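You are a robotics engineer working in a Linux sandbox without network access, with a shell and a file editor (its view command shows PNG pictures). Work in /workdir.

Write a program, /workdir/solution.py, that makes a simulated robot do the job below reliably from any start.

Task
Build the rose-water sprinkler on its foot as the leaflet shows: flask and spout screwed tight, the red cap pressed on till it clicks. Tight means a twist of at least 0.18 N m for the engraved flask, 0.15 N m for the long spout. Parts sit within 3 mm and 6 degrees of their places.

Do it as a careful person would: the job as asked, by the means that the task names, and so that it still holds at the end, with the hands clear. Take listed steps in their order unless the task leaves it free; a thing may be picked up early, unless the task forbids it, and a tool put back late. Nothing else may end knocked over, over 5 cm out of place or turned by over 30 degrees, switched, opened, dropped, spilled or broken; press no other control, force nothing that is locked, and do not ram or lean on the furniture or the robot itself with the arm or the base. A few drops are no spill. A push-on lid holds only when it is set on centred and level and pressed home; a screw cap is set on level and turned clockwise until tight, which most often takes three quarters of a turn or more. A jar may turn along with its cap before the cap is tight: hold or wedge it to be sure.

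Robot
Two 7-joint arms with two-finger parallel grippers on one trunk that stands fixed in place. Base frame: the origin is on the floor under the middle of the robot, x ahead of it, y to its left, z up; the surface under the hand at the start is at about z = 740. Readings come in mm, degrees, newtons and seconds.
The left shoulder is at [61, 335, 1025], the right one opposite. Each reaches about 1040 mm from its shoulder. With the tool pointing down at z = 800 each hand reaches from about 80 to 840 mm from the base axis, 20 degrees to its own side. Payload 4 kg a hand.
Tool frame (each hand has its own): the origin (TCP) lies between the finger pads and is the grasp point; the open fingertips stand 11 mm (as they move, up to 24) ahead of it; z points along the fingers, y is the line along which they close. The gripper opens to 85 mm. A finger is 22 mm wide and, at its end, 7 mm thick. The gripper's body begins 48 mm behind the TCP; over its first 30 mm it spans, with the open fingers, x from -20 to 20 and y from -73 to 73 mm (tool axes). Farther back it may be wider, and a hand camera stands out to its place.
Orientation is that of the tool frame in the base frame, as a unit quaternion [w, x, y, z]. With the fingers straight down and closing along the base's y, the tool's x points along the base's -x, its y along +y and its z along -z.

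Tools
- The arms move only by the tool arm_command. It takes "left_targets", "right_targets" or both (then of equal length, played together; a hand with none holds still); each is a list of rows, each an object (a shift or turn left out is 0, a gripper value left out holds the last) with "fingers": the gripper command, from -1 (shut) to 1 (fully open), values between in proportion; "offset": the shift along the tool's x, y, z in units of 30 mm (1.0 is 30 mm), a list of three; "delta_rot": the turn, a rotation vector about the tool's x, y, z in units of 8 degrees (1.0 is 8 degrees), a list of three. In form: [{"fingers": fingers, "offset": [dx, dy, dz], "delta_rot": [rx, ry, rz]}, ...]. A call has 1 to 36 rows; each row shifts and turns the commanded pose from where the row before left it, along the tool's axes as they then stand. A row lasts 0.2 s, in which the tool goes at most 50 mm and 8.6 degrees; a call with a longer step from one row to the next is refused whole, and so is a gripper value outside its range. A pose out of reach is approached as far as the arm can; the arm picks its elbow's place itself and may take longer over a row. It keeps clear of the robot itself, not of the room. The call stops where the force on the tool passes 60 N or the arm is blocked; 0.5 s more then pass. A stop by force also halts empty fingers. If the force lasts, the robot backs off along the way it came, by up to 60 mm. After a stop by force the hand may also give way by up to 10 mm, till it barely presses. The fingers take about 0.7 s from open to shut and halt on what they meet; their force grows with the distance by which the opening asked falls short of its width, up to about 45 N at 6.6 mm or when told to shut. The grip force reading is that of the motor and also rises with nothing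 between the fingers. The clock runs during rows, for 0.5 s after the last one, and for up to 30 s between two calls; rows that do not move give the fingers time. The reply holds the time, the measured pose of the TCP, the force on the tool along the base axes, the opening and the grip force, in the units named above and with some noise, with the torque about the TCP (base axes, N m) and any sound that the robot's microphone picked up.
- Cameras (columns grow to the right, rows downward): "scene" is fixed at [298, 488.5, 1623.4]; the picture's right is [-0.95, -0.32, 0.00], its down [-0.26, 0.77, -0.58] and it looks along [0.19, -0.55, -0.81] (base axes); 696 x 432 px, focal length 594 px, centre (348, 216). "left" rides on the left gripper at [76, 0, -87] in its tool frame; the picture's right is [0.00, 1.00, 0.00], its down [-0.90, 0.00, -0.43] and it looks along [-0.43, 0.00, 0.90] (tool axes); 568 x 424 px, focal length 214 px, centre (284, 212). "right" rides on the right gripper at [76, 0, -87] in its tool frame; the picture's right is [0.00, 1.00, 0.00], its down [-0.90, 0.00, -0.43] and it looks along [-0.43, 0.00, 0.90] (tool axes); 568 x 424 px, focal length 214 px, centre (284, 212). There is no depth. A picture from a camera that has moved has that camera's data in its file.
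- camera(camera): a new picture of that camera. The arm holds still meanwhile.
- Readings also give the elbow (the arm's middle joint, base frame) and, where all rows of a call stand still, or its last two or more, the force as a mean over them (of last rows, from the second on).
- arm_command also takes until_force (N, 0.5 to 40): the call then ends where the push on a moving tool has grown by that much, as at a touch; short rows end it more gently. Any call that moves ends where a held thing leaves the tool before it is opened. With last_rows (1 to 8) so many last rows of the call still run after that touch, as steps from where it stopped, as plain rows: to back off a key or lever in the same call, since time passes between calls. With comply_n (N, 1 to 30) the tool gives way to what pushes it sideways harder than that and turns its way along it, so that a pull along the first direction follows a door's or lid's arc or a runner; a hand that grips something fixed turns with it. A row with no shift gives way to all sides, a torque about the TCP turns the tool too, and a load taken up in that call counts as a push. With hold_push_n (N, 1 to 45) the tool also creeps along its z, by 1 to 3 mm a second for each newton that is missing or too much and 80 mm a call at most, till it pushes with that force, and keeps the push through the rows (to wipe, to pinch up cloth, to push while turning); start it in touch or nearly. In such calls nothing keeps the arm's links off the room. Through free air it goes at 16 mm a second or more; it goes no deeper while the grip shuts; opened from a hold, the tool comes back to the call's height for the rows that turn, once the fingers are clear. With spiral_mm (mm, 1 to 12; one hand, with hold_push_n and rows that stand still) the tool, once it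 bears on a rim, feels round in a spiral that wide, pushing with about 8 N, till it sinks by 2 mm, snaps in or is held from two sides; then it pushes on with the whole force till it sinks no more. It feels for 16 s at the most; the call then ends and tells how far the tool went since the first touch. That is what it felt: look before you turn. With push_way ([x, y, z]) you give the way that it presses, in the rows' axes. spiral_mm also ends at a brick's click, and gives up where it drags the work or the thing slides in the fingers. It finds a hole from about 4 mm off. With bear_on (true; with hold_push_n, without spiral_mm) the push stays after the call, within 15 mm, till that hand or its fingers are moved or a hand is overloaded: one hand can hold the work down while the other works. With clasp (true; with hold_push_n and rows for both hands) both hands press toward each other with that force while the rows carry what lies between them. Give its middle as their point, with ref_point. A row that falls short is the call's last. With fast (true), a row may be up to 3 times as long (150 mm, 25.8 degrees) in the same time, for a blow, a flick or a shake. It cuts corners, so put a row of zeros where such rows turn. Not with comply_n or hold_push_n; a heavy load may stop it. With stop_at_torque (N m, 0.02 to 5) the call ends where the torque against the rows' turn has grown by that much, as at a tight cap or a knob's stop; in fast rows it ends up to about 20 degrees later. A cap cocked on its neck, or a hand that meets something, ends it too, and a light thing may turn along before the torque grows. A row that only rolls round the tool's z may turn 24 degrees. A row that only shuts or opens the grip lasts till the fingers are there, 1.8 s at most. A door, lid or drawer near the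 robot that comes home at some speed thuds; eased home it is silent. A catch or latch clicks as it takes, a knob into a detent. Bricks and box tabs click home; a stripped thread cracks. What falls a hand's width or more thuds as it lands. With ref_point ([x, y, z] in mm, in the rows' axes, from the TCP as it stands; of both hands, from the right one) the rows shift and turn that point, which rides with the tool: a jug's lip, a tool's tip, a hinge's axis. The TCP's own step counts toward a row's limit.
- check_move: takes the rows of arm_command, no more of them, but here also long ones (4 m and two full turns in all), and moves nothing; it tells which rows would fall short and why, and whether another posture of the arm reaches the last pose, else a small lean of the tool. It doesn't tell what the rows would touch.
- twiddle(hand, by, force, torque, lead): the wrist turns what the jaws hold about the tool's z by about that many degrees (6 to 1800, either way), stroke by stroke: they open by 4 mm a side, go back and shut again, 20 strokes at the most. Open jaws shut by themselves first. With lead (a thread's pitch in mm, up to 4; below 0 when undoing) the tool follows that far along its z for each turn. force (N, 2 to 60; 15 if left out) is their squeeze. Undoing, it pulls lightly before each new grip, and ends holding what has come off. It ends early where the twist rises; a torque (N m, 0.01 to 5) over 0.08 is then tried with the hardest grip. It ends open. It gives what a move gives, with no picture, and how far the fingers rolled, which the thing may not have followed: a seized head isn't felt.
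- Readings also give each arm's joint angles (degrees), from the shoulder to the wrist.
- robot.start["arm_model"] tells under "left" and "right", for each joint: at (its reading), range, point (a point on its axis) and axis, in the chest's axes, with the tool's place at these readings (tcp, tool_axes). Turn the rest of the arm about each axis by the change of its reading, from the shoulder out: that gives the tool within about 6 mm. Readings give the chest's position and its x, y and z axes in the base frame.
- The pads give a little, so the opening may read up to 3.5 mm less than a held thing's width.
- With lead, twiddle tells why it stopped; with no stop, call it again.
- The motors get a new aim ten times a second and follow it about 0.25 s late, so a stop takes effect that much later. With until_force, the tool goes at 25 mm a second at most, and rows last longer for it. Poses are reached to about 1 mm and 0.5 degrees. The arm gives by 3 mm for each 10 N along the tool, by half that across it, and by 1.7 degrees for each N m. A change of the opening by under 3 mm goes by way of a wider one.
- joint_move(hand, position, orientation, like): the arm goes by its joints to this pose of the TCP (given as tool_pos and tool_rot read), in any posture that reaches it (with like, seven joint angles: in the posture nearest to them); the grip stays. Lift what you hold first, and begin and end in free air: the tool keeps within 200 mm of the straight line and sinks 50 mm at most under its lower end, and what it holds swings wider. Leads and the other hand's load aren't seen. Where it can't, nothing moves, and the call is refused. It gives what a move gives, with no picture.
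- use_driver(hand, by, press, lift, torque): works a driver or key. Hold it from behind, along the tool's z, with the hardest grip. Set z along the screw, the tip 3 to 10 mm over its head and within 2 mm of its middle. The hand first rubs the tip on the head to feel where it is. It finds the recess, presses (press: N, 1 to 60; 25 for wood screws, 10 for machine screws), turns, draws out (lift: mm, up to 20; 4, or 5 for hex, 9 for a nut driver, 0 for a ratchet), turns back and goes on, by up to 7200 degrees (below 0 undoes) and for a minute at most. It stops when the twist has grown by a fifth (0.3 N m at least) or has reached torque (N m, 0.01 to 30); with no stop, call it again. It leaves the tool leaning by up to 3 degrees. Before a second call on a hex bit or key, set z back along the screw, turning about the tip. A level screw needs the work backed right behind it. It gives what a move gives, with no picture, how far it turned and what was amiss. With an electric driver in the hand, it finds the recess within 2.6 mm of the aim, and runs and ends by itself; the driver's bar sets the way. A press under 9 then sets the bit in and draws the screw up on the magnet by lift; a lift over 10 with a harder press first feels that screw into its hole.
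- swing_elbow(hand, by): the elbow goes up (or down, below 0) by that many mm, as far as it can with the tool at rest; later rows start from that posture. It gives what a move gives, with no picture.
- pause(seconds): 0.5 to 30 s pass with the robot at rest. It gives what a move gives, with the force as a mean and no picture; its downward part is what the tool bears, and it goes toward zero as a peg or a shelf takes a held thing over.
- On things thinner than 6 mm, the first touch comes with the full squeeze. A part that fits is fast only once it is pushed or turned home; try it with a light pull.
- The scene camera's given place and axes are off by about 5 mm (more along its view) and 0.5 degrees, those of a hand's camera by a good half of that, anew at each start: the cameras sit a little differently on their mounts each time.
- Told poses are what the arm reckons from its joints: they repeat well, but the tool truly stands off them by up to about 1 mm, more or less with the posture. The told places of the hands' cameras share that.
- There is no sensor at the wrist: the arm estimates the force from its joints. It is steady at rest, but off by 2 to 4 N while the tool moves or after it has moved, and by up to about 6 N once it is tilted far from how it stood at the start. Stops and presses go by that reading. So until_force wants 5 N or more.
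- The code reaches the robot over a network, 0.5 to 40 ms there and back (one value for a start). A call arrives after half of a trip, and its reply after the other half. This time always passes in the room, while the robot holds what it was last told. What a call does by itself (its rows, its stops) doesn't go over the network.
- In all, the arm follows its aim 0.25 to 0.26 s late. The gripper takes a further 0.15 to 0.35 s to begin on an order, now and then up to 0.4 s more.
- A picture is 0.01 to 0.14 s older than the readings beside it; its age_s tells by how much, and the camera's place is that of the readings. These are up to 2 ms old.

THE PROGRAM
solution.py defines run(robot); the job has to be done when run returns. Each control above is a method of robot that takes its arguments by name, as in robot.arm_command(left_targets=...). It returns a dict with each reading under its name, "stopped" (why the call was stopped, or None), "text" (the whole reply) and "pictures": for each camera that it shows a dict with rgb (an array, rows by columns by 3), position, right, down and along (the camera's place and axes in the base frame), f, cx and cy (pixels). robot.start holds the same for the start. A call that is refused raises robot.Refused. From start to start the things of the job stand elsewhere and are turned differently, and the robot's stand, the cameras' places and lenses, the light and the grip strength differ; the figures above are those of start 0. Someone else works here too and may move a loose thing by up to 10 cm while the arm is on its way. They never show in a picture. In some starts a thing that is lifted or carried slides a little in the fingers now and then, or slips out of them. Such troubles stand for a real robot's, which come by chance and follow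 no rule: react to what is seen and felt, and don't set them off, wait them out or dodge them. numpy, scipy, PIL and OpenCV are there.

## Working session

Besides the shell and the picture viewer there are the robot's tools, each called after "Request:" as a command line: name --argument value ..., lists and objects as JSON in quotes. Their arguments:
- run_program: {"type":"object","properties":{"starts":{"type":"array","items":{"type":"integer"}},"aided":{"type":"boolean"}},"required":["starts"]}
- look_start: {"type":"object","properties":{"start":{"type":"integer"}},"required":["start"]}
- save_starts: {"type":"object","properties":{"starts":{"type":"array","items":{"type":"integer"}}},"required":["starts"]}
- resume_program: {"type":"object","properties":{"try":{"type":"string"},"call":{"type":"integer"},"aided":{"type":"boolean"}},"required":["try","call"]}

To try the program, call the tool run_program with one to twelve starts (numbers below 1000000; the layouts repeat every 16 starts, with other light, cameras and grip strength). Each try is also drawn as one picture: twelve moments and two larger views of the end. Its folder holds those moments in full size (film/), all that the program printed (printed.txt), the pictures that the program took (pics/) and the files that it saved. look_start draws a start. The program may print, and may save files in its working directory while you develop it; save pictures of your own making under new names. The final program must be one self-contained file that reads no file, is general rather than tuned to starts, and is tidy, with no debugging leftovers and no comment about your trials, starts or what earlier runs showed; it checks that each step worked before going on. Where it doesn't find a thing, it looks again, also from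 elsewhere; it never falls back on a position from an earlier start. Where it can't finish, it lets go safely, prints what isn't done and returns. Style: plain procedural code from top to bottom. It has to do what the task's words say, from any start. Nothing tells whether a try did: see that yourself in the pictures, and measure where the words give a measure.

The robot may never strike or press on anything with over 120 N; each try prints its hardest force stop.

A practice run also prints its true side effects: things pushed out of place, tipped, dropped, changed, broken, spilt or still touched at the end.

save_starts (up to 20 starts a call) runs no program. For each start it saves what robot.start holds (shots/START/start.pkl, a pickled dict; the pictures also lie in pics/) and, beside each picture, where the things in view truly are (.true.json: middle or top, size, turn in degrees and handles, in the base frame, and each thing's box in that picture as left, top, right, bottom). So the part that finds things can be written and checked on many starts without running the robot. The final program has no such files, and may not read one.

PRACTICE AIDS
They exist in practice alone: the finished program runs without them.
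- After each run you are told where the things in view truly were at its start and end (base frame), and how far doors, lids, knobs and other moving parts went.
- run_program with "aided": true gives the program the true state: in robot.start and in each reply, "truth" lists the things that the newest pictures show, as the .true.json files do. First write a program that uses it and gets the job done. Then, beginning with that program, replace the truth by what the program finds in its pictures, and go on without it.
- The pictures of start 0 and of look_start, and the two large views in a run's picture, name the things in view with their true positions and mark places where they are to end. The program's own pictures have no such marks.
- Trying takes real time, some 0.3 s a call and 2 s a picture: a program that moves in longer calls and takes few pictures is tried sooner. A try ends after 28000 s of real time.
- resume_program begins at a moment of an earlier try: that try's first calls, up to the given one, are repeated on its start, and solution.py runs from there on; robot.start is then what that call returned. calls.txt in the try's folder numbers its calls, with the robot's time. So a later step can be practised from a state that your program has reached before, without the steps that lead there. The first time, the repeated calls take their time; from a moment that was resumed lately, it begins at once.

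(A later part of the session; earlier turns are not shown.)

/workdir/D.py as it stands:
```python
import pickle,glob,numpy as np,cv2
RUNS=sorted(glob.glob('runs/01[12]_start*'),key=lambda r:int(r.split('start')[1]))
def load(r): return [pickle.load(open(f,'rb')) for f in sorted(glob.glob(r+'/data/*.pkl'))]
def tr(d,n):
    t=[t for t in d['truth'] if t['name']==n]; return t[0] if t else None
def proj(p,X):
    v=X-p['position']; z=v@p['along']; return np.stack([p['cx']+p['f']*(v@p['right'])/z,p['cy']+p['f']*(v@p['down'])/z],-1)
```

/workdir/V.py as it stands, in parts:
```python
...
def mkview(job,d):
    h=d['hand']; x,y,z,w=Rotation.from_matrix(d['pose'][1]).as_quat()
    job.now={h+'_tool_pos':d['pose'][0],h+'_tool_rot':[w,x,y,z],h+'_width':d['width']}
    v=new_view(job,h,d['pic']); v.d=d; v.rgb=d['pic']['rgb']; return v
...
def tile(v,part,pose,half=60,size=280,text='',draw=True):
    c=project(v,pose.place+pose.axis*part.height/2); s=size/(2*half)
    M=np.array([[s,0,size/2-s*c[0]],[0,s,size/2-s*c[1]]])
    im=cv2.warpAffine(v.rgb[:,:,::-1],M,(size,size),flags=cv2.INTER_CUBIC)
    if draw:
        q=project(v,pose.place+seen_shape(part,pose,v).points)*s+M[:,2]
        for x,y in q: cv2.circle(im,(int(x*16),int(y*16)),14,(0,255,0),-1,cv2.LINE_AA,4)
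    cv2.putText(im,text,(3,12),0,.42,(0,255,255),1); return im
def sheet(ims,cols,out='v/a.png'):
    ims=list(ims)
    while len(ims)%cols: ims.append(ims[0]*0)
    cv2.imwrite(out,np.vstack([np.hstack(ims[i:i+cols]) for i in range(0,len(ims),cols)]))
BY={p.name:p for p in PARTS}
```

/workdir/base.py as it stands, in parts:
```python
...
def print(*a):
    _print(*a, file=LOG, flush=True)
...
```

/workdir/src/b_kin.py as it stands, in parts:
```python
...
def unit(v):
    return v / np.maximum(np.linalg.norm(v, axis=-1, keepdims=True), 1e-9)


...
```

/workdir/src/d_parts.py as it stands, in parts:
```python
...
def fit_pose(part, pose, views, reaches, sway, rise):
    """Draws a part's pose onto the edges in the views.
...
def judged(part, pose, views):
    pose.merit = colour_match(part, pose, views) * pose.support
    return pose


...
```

```bash
cd /workdir && cat >> V.py <<'E'
def load2(r):
    D=[]
    for f in sorted(glob.glob(r+'/data/*.pkl')):
        d=pickle.load(open(f,'rb')); d['n']=int(f[-7:-4]); D.append(d)
    return D
def view2(d):
    if 'rgb' not in d['pic']: d['pic']['rgb']=cv2.imdecode(d['pic']['png'],1)
    job=SimpleNamespace(cameras={d['hand']:d['camera']},board=d['board'],ruled_out=[],loose=d['loose'])
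    v=mkview(job,d); return job,v
E
cat > t10.py <<'E'
exec(open('V.py').read())
log=lambda *a:None
import re
ims=[]
for r in sorted(glob.glob(sys.argv[1])):
    D={d['n']:d for d in load2(r)}; n=None
    for l in open(r+'/log.txt'):
        if l.startswith('pic'): n=int(l.split()[1])
        if l.startswith('gripped'): first=True
        if l.startswith('hold'):
            name=l[5:l.index(' want')]; part=BY[name]
            m=[np.array(x.split(),float) for x in re.findall(r'\[([^\],]*)\]',l)[:2]]
            if first: want=m
            d=D[n]; job,v=view2(d); p,R=d['pose']
            pose=SimpleNamespace(place=p+R@want[0],axis=R@unit(want[1]))
            f=judged(part,fit_pose(part,pose,[v],(10,7,4,3,2,2),6,8),[v])
            mid=(f.place+f.axis*part.height/2-p)@R; t=tr(d,name); tm=(np.array(t['centre'])-p)@R
            wm=want[0]+unit(want[1])*part.height/2
            ax=(f.axis@R-unit(want[1]))*57.3
            if first: ref=(mid,tm,ax)
            print(r[-2:],'%-5s'%name.split()[1],'ref ' if first else 'hov ','seen-want',(mid-wm).round(1),'true-want',(tm-wm).round(1),'ax',ax.round(0),'%.2f'%f.merit,'' if first else 'DIFF seen %s true %s'%((mid-ref[0]).round(1),(tm-ref[1]).round(1)))
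            if not first: ims.append(tile(v,part,f,70,260,r[-2:]+' %d'%n))
            first=False
sheet(ims[:30],6)
E
OMP_NUM_THREADS=1 python3 t10.py 'runs/013_*' | sort -s -k2,2
```

```text
32 cap   ref  seen-want [ 1.6  0.3 -2.6] true-want [ 1.5 -0.1 -0.6] ax [1. 0. 0.] 0.58 
32 cap   hov  seen-want [ 1.4  0.  -2.1] true-want [1.8 0.3 0. ] ax [-0.  0.  0.] 0.62 DIFF seen [-0.2 -0.3  0.5] true [0.3 0.4 0.6]
34 cap   ref  seen-want [ 1.1 -0.9 -0.1] true-want [ 0.3  0.5 -0.4] ax [ 0. -0. -0.] 0.37 
34 cap   hov  seen-want [ 3.5  1.  -3.3] true-want [2.5 1.3 0.3] ax [-0.  0.  0.] 0.29 DIFF seen [ 2.4  1.9 -3.2] true [2.2 0.8 0.7]
34 cap   ref  seen-want [-0.5  0.2 -0.1] true-want [ 0.6  0.2 -0.1] ax [ 0. -0.  0.] 0.63 
34 cap   hov  seen-want [ 0.6  0.3 -1.3] true-want [ 0.2  0.7 -0.6] ax [-1. -0.  0.] 0.49 DIFF seen [ 1.1  0.  -1.2] true [-0.4  0.4 -0.5]
40 cap   ref  seen-want [ 0.8 -0.8 -2.9] true-want [ 0.7 -0.7 -0.6] ax [-0. -0.  0.] 0.74 
40 cap   hov  seen-want [ 1.5 -1.1 -0.9] true-want [ 1.1 -0.4  2.3] ax [0. 0. 0.] 0.77 DIFF seen [ 0.7 -0.3  2. ] true [0.4 0.3 2.9]
40 cap   hov  seen-want [ 1.3 -0.8 -0.8] true-want [ 0.5 -0.6  2.2] ax [-0.  0.  0.] 0.74 DIFF seen [ 0.5 -0.   2. ] true [-0.2  0.1  2.8]
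40 cap   hov  seen-want [ 0.9 -1.1 -1.2] true-want [ 0.9 -0.2  1.4] ax [-1.  0.  0.] 0.73 DIFF seen [ 0.  -0.2  1.7] true [0.3 0.5 2. ]
41 cap   ref  seen-want [-0.3  0.1  0.5] true-want [-0.4 -0.2  0.2] ax [ 0. -0. -0.] 0.58 
41 cap   hov  seen-want [ 1.8 -0.3 -2.4] true-want [-0.7  0.3  0.4] ax [-0. -0.  0.] 0.67 DIFF seen [ 2.  -0.3 -2.9] true [-0.4  0.5  0.2]
32 cup   ref  seen-want [0.1 0.7 0.9] true-want [-0.3 -0.3  0.1] ax [-1. -0.  0.] 0.79 
32 cup   hov  seen-want [ 1.5  1.  -1.4] true-want [-0.6  0.6  0.4] ax [ 1. -0.  0.] 0.67 DIFF seen [ 1.4  0.3 -2.3] true [-0.3  0.9  0.3]
34 cup   ref  seen-want [ 1.7  0.8 -0.9] true-want [ 0.3  0.5 -0.1] ax [ 0. -0.  0.] 0.63 
34 cup   hov  seen-want [ 1.7  1.1 -0.9] true-want [0.8 0.1 0.2] ax [ 0. -0.  0.] 0.48 DIFF seen [0.  0.3 0. ] true [ 0.5 -0.4  0.3]
40 cup   ref  seen-want [ 0.8  0.8 -0.9] true-want [-1.4  0.8  0.1] ax [0. 0. 0.] 0.71 
40 cup   hov  seen-want [ 0.5  0.6 -0.5] true-want [-0.9  0.9  0.5] ax [0. 0. 0.] 0.65 DIFF seen [-0.2 -0.1  0.3] true [0.5 0.1 0.4]
41 cup   ref  seen-want [ 0.3 -1.2  0.1] true-want [-1.1  0.3  0. ] ax [-0. -1.  0.] 0.74 
41 cup   hov  seen-want [ 0.3 -0.9 -0.1] true-want [-0.8  0.4 -0.5] ax [-0. -1.  0.] 0.58 DIFF seen [-0.1  0.3 -0.3] true [ 0.3  0.1 -0.5]
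32 flask ref  seen-want [ 0.7 -0.3  0. ] true-want [ 1.5  0.4 -0.6] ax [ 0. -0.  0.] 0.51 
32 flask hov  seen-want [0.4 0.  0.2] true-want [ 1.  -0.4  0.2] ax [1. 0. 0.] 0.51 DIFF seen [-0.3  0.3  0.1] true [-0.4 -0.8  0.8]
34 flask ref  seen-want [-0.5 -0.   0.2] true-want [0.4 0.2 0.1] ax [ 0.  0. -2.] 0.53 
34 flask hov  seen-want [-0.3 -0.3  0.5] true-want [ 0.1 -0.2  0.6] ax [ 0.  0. -2.] 0.40 DIFF seen [ 0.2 -0.2  0.3] true [-0.3 -0.4  0.5]
34 flask ref  seen-want [-0.8 -0.5 -0.1] true-want [-0.4 -0.2  0.1] ax [ 0. -1.  0.] 0.43 
34 flask hov  seen-want [ 0.1  0.4 -0.6] true-want [-0.6  0.1 -0.8] ax [-0. -0. -0.] 0.58 DIFF seen [ 0.9  0.9 -0.5] true [-0.2  0.2 -0.8]
34 flask ref  seen-want [0.3 0.2 0. ] true-want [-1.9 -0.3  0.3] ax [0. 0. 0.] 0.48 
34 flask hov  seen-want [ 0.6  0.7 -0.4] true-want [-1.4 -1.2 -0.2] ax [ 1. -0.  0.] 0.46 DIFF seen [ 0.2  0.5 -0.4] true [ 0.5 -0.9 -0.5]
40 flask ref  seen-want [-3.9  1.2  3.7] true-want [0.6 0.1 0.7] ax [-3. -1.  2.] 0.36 
40 flask hov  seen-want [-1.2 -0.5  1.5] true-want [ 1.9 -0.2  0.7] ax [-2. -0.  1.] 0.36 DIFF seen [ 2.7 -1.8 -2.2] true [ 1.3 -0.3  0. ]
40 flask ref  seen-want [ 0.4 -0.4 -1. ] true-want [ 1.5 -0.9 -1.1] ax [ 0. -0.  1.] 0.44 
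40 flask hov  seen-want [1.7 0.5 1.7] true-want [ 1.5  0.9 -0.8] ax [ 1. -0.  2.] 0.53 DIFF seen [1.3 0.9 2.7] true [-0.   1.7  0.3]
40 flask ref  seen-want [ 0.2 -0.2 -1.1] true-want [-0.9 -0.2 -1.1] ax [ 0. -0.  0.] 0.51 
40 flask hov  seen-want [ 0.  -0.5 -1. ] true-want [-0.6 -0.5 -1.2] ax [ 0. -1.  0.] 0.51 DIFF seen [-0.1 -0.4  0.1] true [ 0.3 -0.3 -0.1]
41 flask ref  seen-want [ 0.8  1.  -0.3] true-want [ 0.9  0.2 -1.1] ax [ 0. -0.  0.] 0.57 
41 flask hov  seen-want [ 0.8  0.5 -1. ] true-want [ 0.8  0.2 -0.8] ax [1. 0. 0.] 0.51 DIFF seen [ 0.1 -0.4 -0.6] true [-0.1 -0.   0.3]
32 ring  ref  seen-want [ 0.9 -1.2 -0.3] true-want [ 0.8 -0.2 -0.5] ax [ 0. -0.  0.] 0.65 
32 ring  hov  seen-want [ 0.4 -1.2  0.1] true-want [ 0.5 -0.3 -0.6] ax [ 0. -0.  0.] 0.77 DIFF seen [-0.6 -0.   0.3] true [-0.4 -0.1 -0.1]
34 ring  ref  seen-want [0.1 0.3 0.8] true-want [-0.8 -0.6 -0. ] ax [-0. -0.  0.] 0.75 
34 ring  hov  seen-want [-0.   0.7  0.6] true-want [-0.5 -1.  -0.2] ax [ 0. -0.  0.] 0.76 DIFF seen [-0.1  0.4 -0.3] true [ 0.2 -0.3 -0.2]
40 ring  ref  seen-want [-1.6 -1.7  1.3] true-want [0.5 0.2 0.9] ax [-1.  2.  1.] 0.48 
40 ring  hov  seen-want [-3.2 -0.8  5.5] true-want [-0.7 -0.5  0.6] ax [ 1.  0. -1.] 0.35 DIFF seen [-1.6  0.9  4.2] true [-1.2 -0.7 -0.3]
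40 ring  ref  seen-want [-1.2  0.2  0.9] true-want [-0.9  0.2 -0.5] ax [0. 0. 0.] 0.78 
40 ring  hov  seen-want [-0.4  0.1  3.6] true-want [-0.9 -0.3  2.5] ax [-0. -0.  0.] 0.71 DIFF seen [ 0.9 -0.1  2.7] true [ 0.  -0.5  3. ]
40 ring  hov  seen-want [-0.3  0.2  3.1] true-want [-0.2  0.1  3. ] ax [-0.  0.  0.] 0.74 DIFF seen [ 0.9 -0.   2.2] true [ 0.6 -0.1  3.5]
40 ring  hov  seen-want [-0.1  0.1  2.6] true-want [-0.6 -0.2  1.9] ax [-0. -0.  0.] 0.67 DIFF seen [ 1.1 -0.1  1.7] true [ 0.3 -0.4  2.4]
41 ring  ref  seen-want [ 0.   0.1 -0.6] true-want [-0.5  0.1 -0.5] ax [ 0. -0.  0.] 0.74 
41 ring  hov  seen-want [ 0.1  0.5 -0.3] true-want [-0.5 -0.1 -1.3] ax [ 0. -0.  0.] 0.77 DIFF seen [0.1 0.4 0.3] true [ 0.1 -0.3 -0.8]
32 spout ref  seen-want [-3.7  2.8  1.7] true-want [ 0.3 -0.2  0.1] ax [2. 4. 0.] 0.37 
32 spout hov  seen-want [0.7 2.2 0.7] true-want [-0.2  0.2 -0.5] ax [0. 3. 0.] 0.56 DIFF seen [ 4.4 -0.6 -1. ] true [-0.5  0.4 -0.6]
34 spout ref  seen-want [-1.2  0.7  1.2] true-want [-1.   0.3  0. ] ax [ 1. -0.  0.] 0.54 
34 spout hov  seen-want [ 0.4  2.8 -0.9] true-want [-0.8  0.4  0.2] ax [-1.  3.  0.] 0.33 DIFF seen [ 1.6  2.1 -2.1] true [0.2 0.1 0.2]
40 spout ref  seen-want [-2.9 -0.6  3.1] true-want [0.2 0.2 0.2] ax [4. 1. 0.] 0.35 
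40 spout hov  seen-want [ 0.5 -0.1  0.1] true-want [ 0.  -0.5 -0.2] ax [-1. -0.  0.] 0.63 DIFF seen [ 3.4  0.5 -3. ] true [-0.1 -0.7 -0.4]
41 spout ref  seen-want [-3.8  3.2  0.8] true-want [0.6 0.  0.2] ax [1. 4. 0.] 0.37 
41 spout hov  seen-want [-0.4  2.9 -0.1] true-want [ 0.6 -0.3 -0.2] ax [-1.  4.  0.] 0.39 DIFF seen [ 3.4 -0.3 -0.9] true [ 0.  -0.3 -0.4]
```

```bash
cd /workdir && cat mk.sh && wc -l src/*.py && cat src/a_head.py src/b_kin.py
```

```text
#!/bin/bash
# dev build: with logging
cd /workdir && cat src/a_head.py src/b_kin.py src/dev.py src/c_view.py src/d_parts.py src/e_look.py src/f_handle.py > solution.py && python3 -m pyflakes solution.py 2>/dev/null; python3 -c "import ast;ast.parse(open('/workdir/solution.py').read())"; wc -l solution.py
   61 src/a_head.py
  234 src/b_kin.py
  183 src/c_view.py
  196 src/d_parts.py
   41 src/dev.py
  241 src/e_look.py
  345 src/f_handle.py
 1301 total
"""Builds the rose-water sprinkler: cup, flask, ring, spout and cap go onto the foot in turn.

Lengths are in mm, angles in degrees, places in the base frame unless said otherwise.
"""
from types import SimpleNamespace

import cv2
import numpy as np
from scipy.optimize import least_squares, minimize
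from scipy.spatial.transform import Rotation

HANDS = ("left", "right")
UP = np.array([0.0, 0.0, 1.0])
DOWN = np.diag([-1.0, 1.0, -1.0])
TABLE_Z = 740.0
BOARD_Z = TABLE_Z + 12.0
BOARD_HALF = np.array([120.0, 270.0])
RED_HALF = BOARD_HALF - 4.0
SOCKET_RADIUS = 50.8
SOCKET_HEIGHT = 10.0
PEG_PLACES = ((50, -150), (34, 125))
SURVEY_STATIONS = ([(-60, 170, 240, 0), (120, 170, 240, 180)], [(-100, 330, 240, 60), (60, 40, 280, 120)],
                   [(-120, 60, 280, 180), (100, 330, 240, 0)])


def new_part(name, rows, **facts):
    """A round part. Its rows give the height, radius and colour of its profile, from its base up.

    core: the height of its middle; marks: the colours to find it by; leans: how it can lie;
    waist, width, bite: where it is gripped, how wide it is there, how far the fingertips reach past that;
    steady: the lean from which it still settles upright;
    stud, seat: the heights over the board of the stud that it goes onto and of its base once it is home;
    proud: how far above its seat it stays when it is only set on.
    """
    profile = np.array([(0, 0)] + [row[:2] for row in rows], float)
    return SimpleNamespace(name=name, profile=profile, colours=np.array([row[2] for row in rows]),
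                           height=profile[:, 0].max(), radius=profile[:, 1].max(), **facts)


PEG = new_part("peg", [(0, 4.5, "bare"), (15, 4.5, "bare")])
FOOT = new_part("foot", [(0, 33, "brass"), (10, 33, "brass"), (34, 10, "brass"), (34, 4.6, "brass"), (55, 4.6, "brass")], seat=0)
CUP = new_part("fluted cup",
               [(0, 5.7, "hole"), (0, 16.5, "brass"), (6, 20.5, "flutes"), (12, 21.5, "flutes"), (12, 5.7, "brass"), (12, 0, "hole")],
               core=10, marks=("brass",), leans=(180,), waist=10.5, width=44.5, bite=9, steady=45, stud=55, seat=34, proud=0)
FLASK = new_part("engraved flask",
                 [(0, 12.4, "dark"), (3.6, 18, "dark"), (10.6, 24.1, "dark"), (18.5, 27.8, "scales"), (27, 29, "scales"),
                  (35, 28.7, "scales"), (43, 26.6, "scales"), (49.4, 23.2, "scales"), (57.7, 16, "dark"), (62, 7.5, "dark"),
                  (62, 4.6, "dark"), (81, 4.3, "brass"), (81, 0, "brass")],
                 core=29, marks=("scales", "dark"), leans=(90, 115), waist=29, width=57, bite=9, steady=10, stud=55, seat=46, proud=4)
RING = new_part("blue ring",
                [(0, 5.7, "hole"), (0, 13.7, "blue"), (2, 15, "blue"), (10, 15, "blue"), (12, 13.7, "blue"), (12, 5.7, "blue"), (12, 0, "hole")],
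                core=7, marks=("blue",), leans=(80,), waist=8, width=29.6, bite=6.5, steady=40, stud=127, seat=106, proud=0)
SPOUT = new_part("long spout",
                 [(0, 10.6, "amber"), (4, 11.8, "amber"), (20, 12.7, "amber"), (25.5, 8.5, "amber"), (59, 6.6, "amber"),
                  (63.5, 9, "amber"), (68, 6, "amber"), (96.6, 5.6, "amber"), (99.4, 8, "amber"), (101, 7.7, "amber"),
                  (101, 4, "amber"), (108, 3.9, "amber"), (108, 0, "amber")],
                 core=14, marks=("amber",), leans=(93,), waist=63.5, width=17.5, bite=14, steady=4, stud=127, seat=118, proud=4.5)
CAP = new_part("red cap",
               [(0, 4, "hole"), (0, 8.5, "red"), (3.6, 12, "red"), (14, 12, "red"), (20.6, 9.2, "red"), (23.4, 6.3, "brass"), (24, 0, "brass")],
               core=12, marks=("red", "brass"), leans=(90,), waist=11, width=24.5, bite=8, steady=15, stud=226, seat=218, proud=1)
PARTS = (CUP, FLASK, RING, SPOUT, CAP)

# ---------------------------------------------------------------- geometry and kinematics

def turn(axis, degrees):
    """Rotation matrices about an axis, for one angle or an array of them."""
    return Rotation.from_rotvec(np.radians(np.multiply.outer(degrees, np.asarray(axis, float)))).as_matrix()


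def unit(v):
    return v / np.maximum(np.linalg.norm(v, axis=-1, keepdims=True), 1e-9)


def angle_between(a, b):
    return np.degrees(np.arccos(np.clip(np.sum(a * b, axis=-1), -1, 1)))


def turn_onto(a, b):
    """The least rotation that takes direction a to direction b."""
    return turn(unit(np.cross(a, b) + [1e-7, 0, 0]), angle_between(a, b))


def tool_axes(yaw, pitch=0.0):
    """The tool pointing down, leaned about its closing line by pitch and turned about the vertical by yaw."""
    return turn(UP, yaw) @ turn([0, 1, 0], pitch) @ DOWN


def read_arm(start, hand):
    """Link lengths and joint ranges of one arm."""
    model = start["arm_model"][hand]
    points = start["chest position"] + np.array(model["point"] + [model["tcp"]]) @ np.array(start["chest axes"])
    shoulder = np.array([points[0][0], points[0][1], points[1][2]])
    lengths = np.linalg.norm(np.diff(points[[1, 3, 5, 7]], axis=0), axis=1)
    return SimpleNamespace(shoulder=shoulder, upper=lengths[0], fore=lengths[1], hand=lengths[2],
                           side=np.sign(shoulder[1]), range=np.array(model["range"]))


def forward(arm, joints):
    """Tool places and axes for rows of joint angles."""
    spin, bend = [0, 0, arm.side], [0, 1, 0]
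    upper = turn(spin, -joints[:, 0]) @ turn(bend, joints[:, 1]) @ turn(spin, joints[:, 2])
    fore = upper @ turn(bend, joints[:, 3])
    axes = fore @ turn(spin, joints[:, 4]) @ turn(bend, joints[:, 5]) @ turn(spin, joints[:, 6] + 180)
    return arm.shoulder + arm.upper * upper[..., 2] + arm.fore * fore[..., 2] + arm.hand * axes[..., 2], axes


def spin_bend_spin(m, sign):
    """Angles about z, y and z that make up the rotations m; sign is that of the bend."""
    return np.degrees([np.arctan2(sign * m[:, 1, 2], sign * m[:, 0, 2]), sign * np.arccos(np.clip(m[:, 2, 2], -1, 1)),
                       np.arctan2(sign * m[:, 2, 1], -sign * m[:, 2, 0])])


def postures(arm, places, axes, near=None):
    """The most comfortable joint angles for each tool pose, and their cost (infinite if out of reach)."""
    line = places - arm.hand * axes[..., 2] - arm.shoulder
    span = np.linalg.norm(line, axis=1, keepdims=True)
    along = line / span
    above = unit(UP - along * along[:, 2:])
    outward = arm.side * np.cross(above, along)
    cosine = np.clip((arm.upper ** 2 + span ** 2 - arm.fore ** 2) / (2 * arm.upper * span), -1, 0.9999)
    best, least = np.zeros((len(places), 7)), np.full(len(places), np.inf)
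    for swivel in (-30, -15, 0, 15, 30, 45, 60):
        lift = np.cos(np.radians(swivel)) * above + np.sin(np.radians(swivel)) * outward
        upper = cosine * along + np.sqrt(1 - cosine ** 2) * lift
        fore = unit(line - arm.upper * upper)
        hinge = unit(np.cross(upper, fore))
        shoulder = spin_bend_spin(np.stack([np.cross(hinge, upper), hinge, upper], -1), 1)
        wrist_turn = np.stack([np.cross(hinge, fore), hinge, fore], 1) @ axes @ turn(UP, 180.0)
        for sign in (1, -1):
            wrist = spin_bend_spin(wrist_turn, sign)
            joints = np.stack([-arm.side * shoulder[0], shoulder[1], arm.side * shoulder[2], angle_between(upper, fore),
                               arm.side * wrist[0], wrist[1], arm.side * wrist[2]], 1)
            room = np.minimum(joints - arm.range[:, 0], arm.range[:, 1] - joints)
            cost = abs(swivel - 15) / 40 + (np.clip(1 - room / 35, 0, 1) ** 2).sum(1) * 3
            cost += (joints[:, [0, 2, 4]] ** 2).sum(1) / 120 ** 2 + np.clip(1 - abs(joints[:, [1, 5]]) / 25, 0, 1).sum(1)
            if near is not None:
                cost += np.linalg.norm(joints - near, axis=1) / 80
            cost[(room.min(1) < 7) | (joints[:, 3] < 18)] = np.inf
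            better = cost < least
            best[better], least[better] = joints[better], cost[better]
    return best, least


# ---------------------------------------------------------------- keeping clear of things

MAP_CORNER = np.array([100.0, -800.0])
MAP_CELL = 2.0
MAP_SHAPE = (500, 800)
MARGINS = (2, 4, 8, 12, 18, 26)


def tip_reach(width):
    """How far the fingertips stand ahead of the TCP; they swing on links 57 mm long."""
    return 24.3 - 57.15 * (1 - np.sqrt(1 - (width / 114.3 - 0.103) ** 2))


def box_points(x, y, z, step=9.0):
    """Points over the faces of a box, given its three ranges."""
    ticks = [np.linspace(a, b, max(2, int(np.ceil(abs(b - a) / step)) + 1)) for a, b in (x, y, z)]
    grid = np.stack(np.meshgrid(*ticks, indexing="ij"), -1)
    on_face = np.ones(grid.shape[:3], bool)
    on_face[1:-1, 1:-1, 1:-1] = False
    return grid[on_face]


def hand_points(opening, closed_to=None):
    """Points over the hand in the tool frame, each with the height it is to keep above what is under it."""
    closed_to = opening if closed_to is None else closed_to
    tip, half = tip_reach(closed_to), opening / 2
    finger = np.vstack([box_points((-11, 11), (closed_to / 2, half + 7), (tip, tip - 5)),
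                        box_points((-11, 11), (half, half + 13), (tip - 6, tip - 38))])
    links = np.vstack([box_points((-18, 18), (half, half + 30), (tip - 42, -50)),
                       box_points((-20, 20), (0, 58 + 0.18 * opening), (-50, -95))])
    around = np.radians(np.arange(0, 360, 15))
    wrist = [[r * np.cos(a), r * np.sin(a), -z] for z in range(98, 360, 14) for a in around
             for r in [40 if z < 240 else 50]]
    body = np.vstack([links, links * [1, -1, 1], wrist,
                      box_points((66, 99), (-17, 17), (-82, -118)), box_points((40, 66), (-8, 8), (-104, -130)),
                      box_points((-62, -28), (-20, 20), (-82, -121)), box_points((40, 85), (-48, 48), (-143, -172), 13)])
    fingers = np.vstack([finger, finger * [1, -1, 1]])
    return np.vstack([np.c_[fingers, np.full(len(fingers), 0.8)], np.c_[body, np.full(len(body), 6.0)]])


def map_places():
    """The x and y of every cell of the height map."""
    return MAP_CORNER + MAP_CELL * np.moveaxis(np.indices(MAP_SHAPE), 0, -1)


def disc(radius):
    size = int(2 * radius / MAP_CELL) | 1
    return cv2.getStructuringElement(cv2.MORPH_ELLIPSE, (size, size))


def widened(heights):
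    """The height map, widened sideways by each of the margins."""
    return [cv2.dilate(heights.astype(np.float32), disc(margin)) for margin in MARGINS]


def clearance(maps, points, places, axes):
    """For each tool pose, the widest margin that the points keep from all things (0 if none)."""
    result = np.zeros(len(places))
    for first in range(0, len(places), 200):
        batch = slice(first, first + 200)
        world = places[batch, None] + points[:, :3] @ axes[batch].transpose(0, 2, 1)
        cells = np.clip(np.rint((world[..., :2] - MAP_CORNER) / MAP_CELL).astype(int), 0, np.array(MAP_SHAPE) - 1)
        lowest = world[..., 2] - points[:, 3]
        for margin, heights in zip(MARGINS, maps):
            result[batch][(lowest >= heights[cells[..., 0], cells[..., 1]]).all(1)] = margin
    return result


# ---------------------------------------------------------------- moving

def tool_pose(job, hand):
    w, x, y, z = job.now[hand + "_tool_rot"]
    return np.array(job.now[hand + "_tool_pos"], float), Rotation.from_quat([x, y, z, w]).as_matrix()


def send(job, hand, rows, **options):
    """Plays rows on one arm. True if nothing stopped them."""
    job.aim[hand] = None
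    for first in range(0, len(rows), 36):
        job.now = job.robot.arm_command(**{hand + "_targets": rows[first:first + 36]}, **options)
        job.clicked |= any(line.startswith("heard") and ("snap" in line or "click" in line) for line in job.now["text"].splitlines())
        if job.now["stopped"]:
            log('   stopped', extra(job.now))  #DEV
            return False
    return True


def move(job, hand, place, axes=None, step=40.0, **options):
    """Moves the tool straight to a pose. True if it got there."""
    place0, axes0 = job.aim[hand] or tool_pose(job, hand)
    axes = axes0 if axes is None else axes
    swing = Rotation.from_matrix(axes0.T @ axes).as_rotvec(degrees=True)
    count = int(max(np.linalg.norm(place - place0) / step, np.linalg.norm(swing) / 7)) + 1
    rows = [{"offset": list((place - place0) @ axes0 @ turn(swing, i / count) / count / 30),
             "delta_rot": list(swing / count / 8)} for i in range(count)]
    if not send(job, hand, rows, **options) or np.linalg.norm(tool_pose(job, hand)[0] - place) > 4:
        return False
    job.aim[hand] = (np.array(place, float), axes)
    return True


def set_fingers(job, hand, opening):
    """Sets the opening (0 shuts with full force) and returns the width that the fingers came to."""
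    aim = job.aim[hand]
    send(job, hand, [{"fingers": float(np.clip(opening / 42.5 - 1, -1, 1))}])
    job.aim[hand] = aim
    return job.now[hand + "_width"]


def raised(arm, place, axes, level):
    """The place lifted to a level, and drawn toward the shoulder where the arm would not reach it."""
    place = np.array([place[0], place[1], max(place[2], level)])
    wrist = place - arm.hand * axes[:, 2] - arm.shoulder
    most = np.sqrt(max((arm.upper + arm.fore - 14) ** 2 - wrist[2] ** 2, 0))
    place[:2] -= unit(wrist[:2]) * max(np.linalg.norm(wrist[:2]) - most, 0)
    return place


def travel(job, hand, place, axes, maps, points, joints=None):
    """Takes the tool to a pose in free air, lifting it over what stands between. True if it got there."""
    arm = job.arms[hand]
    place0, axes0 = tool_pose(job, hand)
    joints0 = np.array(job.now[hand + "_joint angles"])
    if joints is None:
        joints = postures(arm, place[None], axes[None], joints0)[0][0]
    share = np.linspace(0, 1, 25)[:, None]
    for level in np.arange(min(place0[2], place[2]), 1130, 25):
        leave = raised(arm, place0, axes0, level) if level > place0[2] + 1 else place0
        arrive = raised(arm, place, axes, level) if level > place[2] + 1 else place
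        (first, last), costs = postures(arm, np.array([leave, arrive]), np.array([axes0, axes]), np.array([joints0, joints]))
        if leave is place0 or not np.isfinite(costs[0]):
            first = joints0
        if not np.isfinite(costs[1]):
            continue
        places, turns = forward(arm, first + share * (last - first))
        places += (1 - share) * (leave - places[0]) + share * (arrive - places[-1])
        if clearance(maps, points + [0, 0, 0, 12], places, turns).min() < 18:
            continue
        if leave is not place0 and not move(job, hand, leave):
            continue
        x, y, z, w = Rotation.from_matrix(axes).as_quat()
        try:
            job.now = job.robot.joint_move(hand=hand, position=arrive.tolist(), orientation=[w, x, y, z], like=last.tolist())
        except job.robot.Refused as refusal:
            log('refused', refusal)  #DEV
            return False
        log('travel', hand, arrive, place, 'want', last, 'got', job.now[hand + '_joint angles'], job.now['time'], job.now['stopped'])  #DEV
        job.aim[hand] = None if job.now["stopped"] else (arrive, axes)
        return not job.now["stopped"] and (arrive is place or move(job, hand, place, axes))
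    log('no way', hand, place)  #DEV
    return False
```

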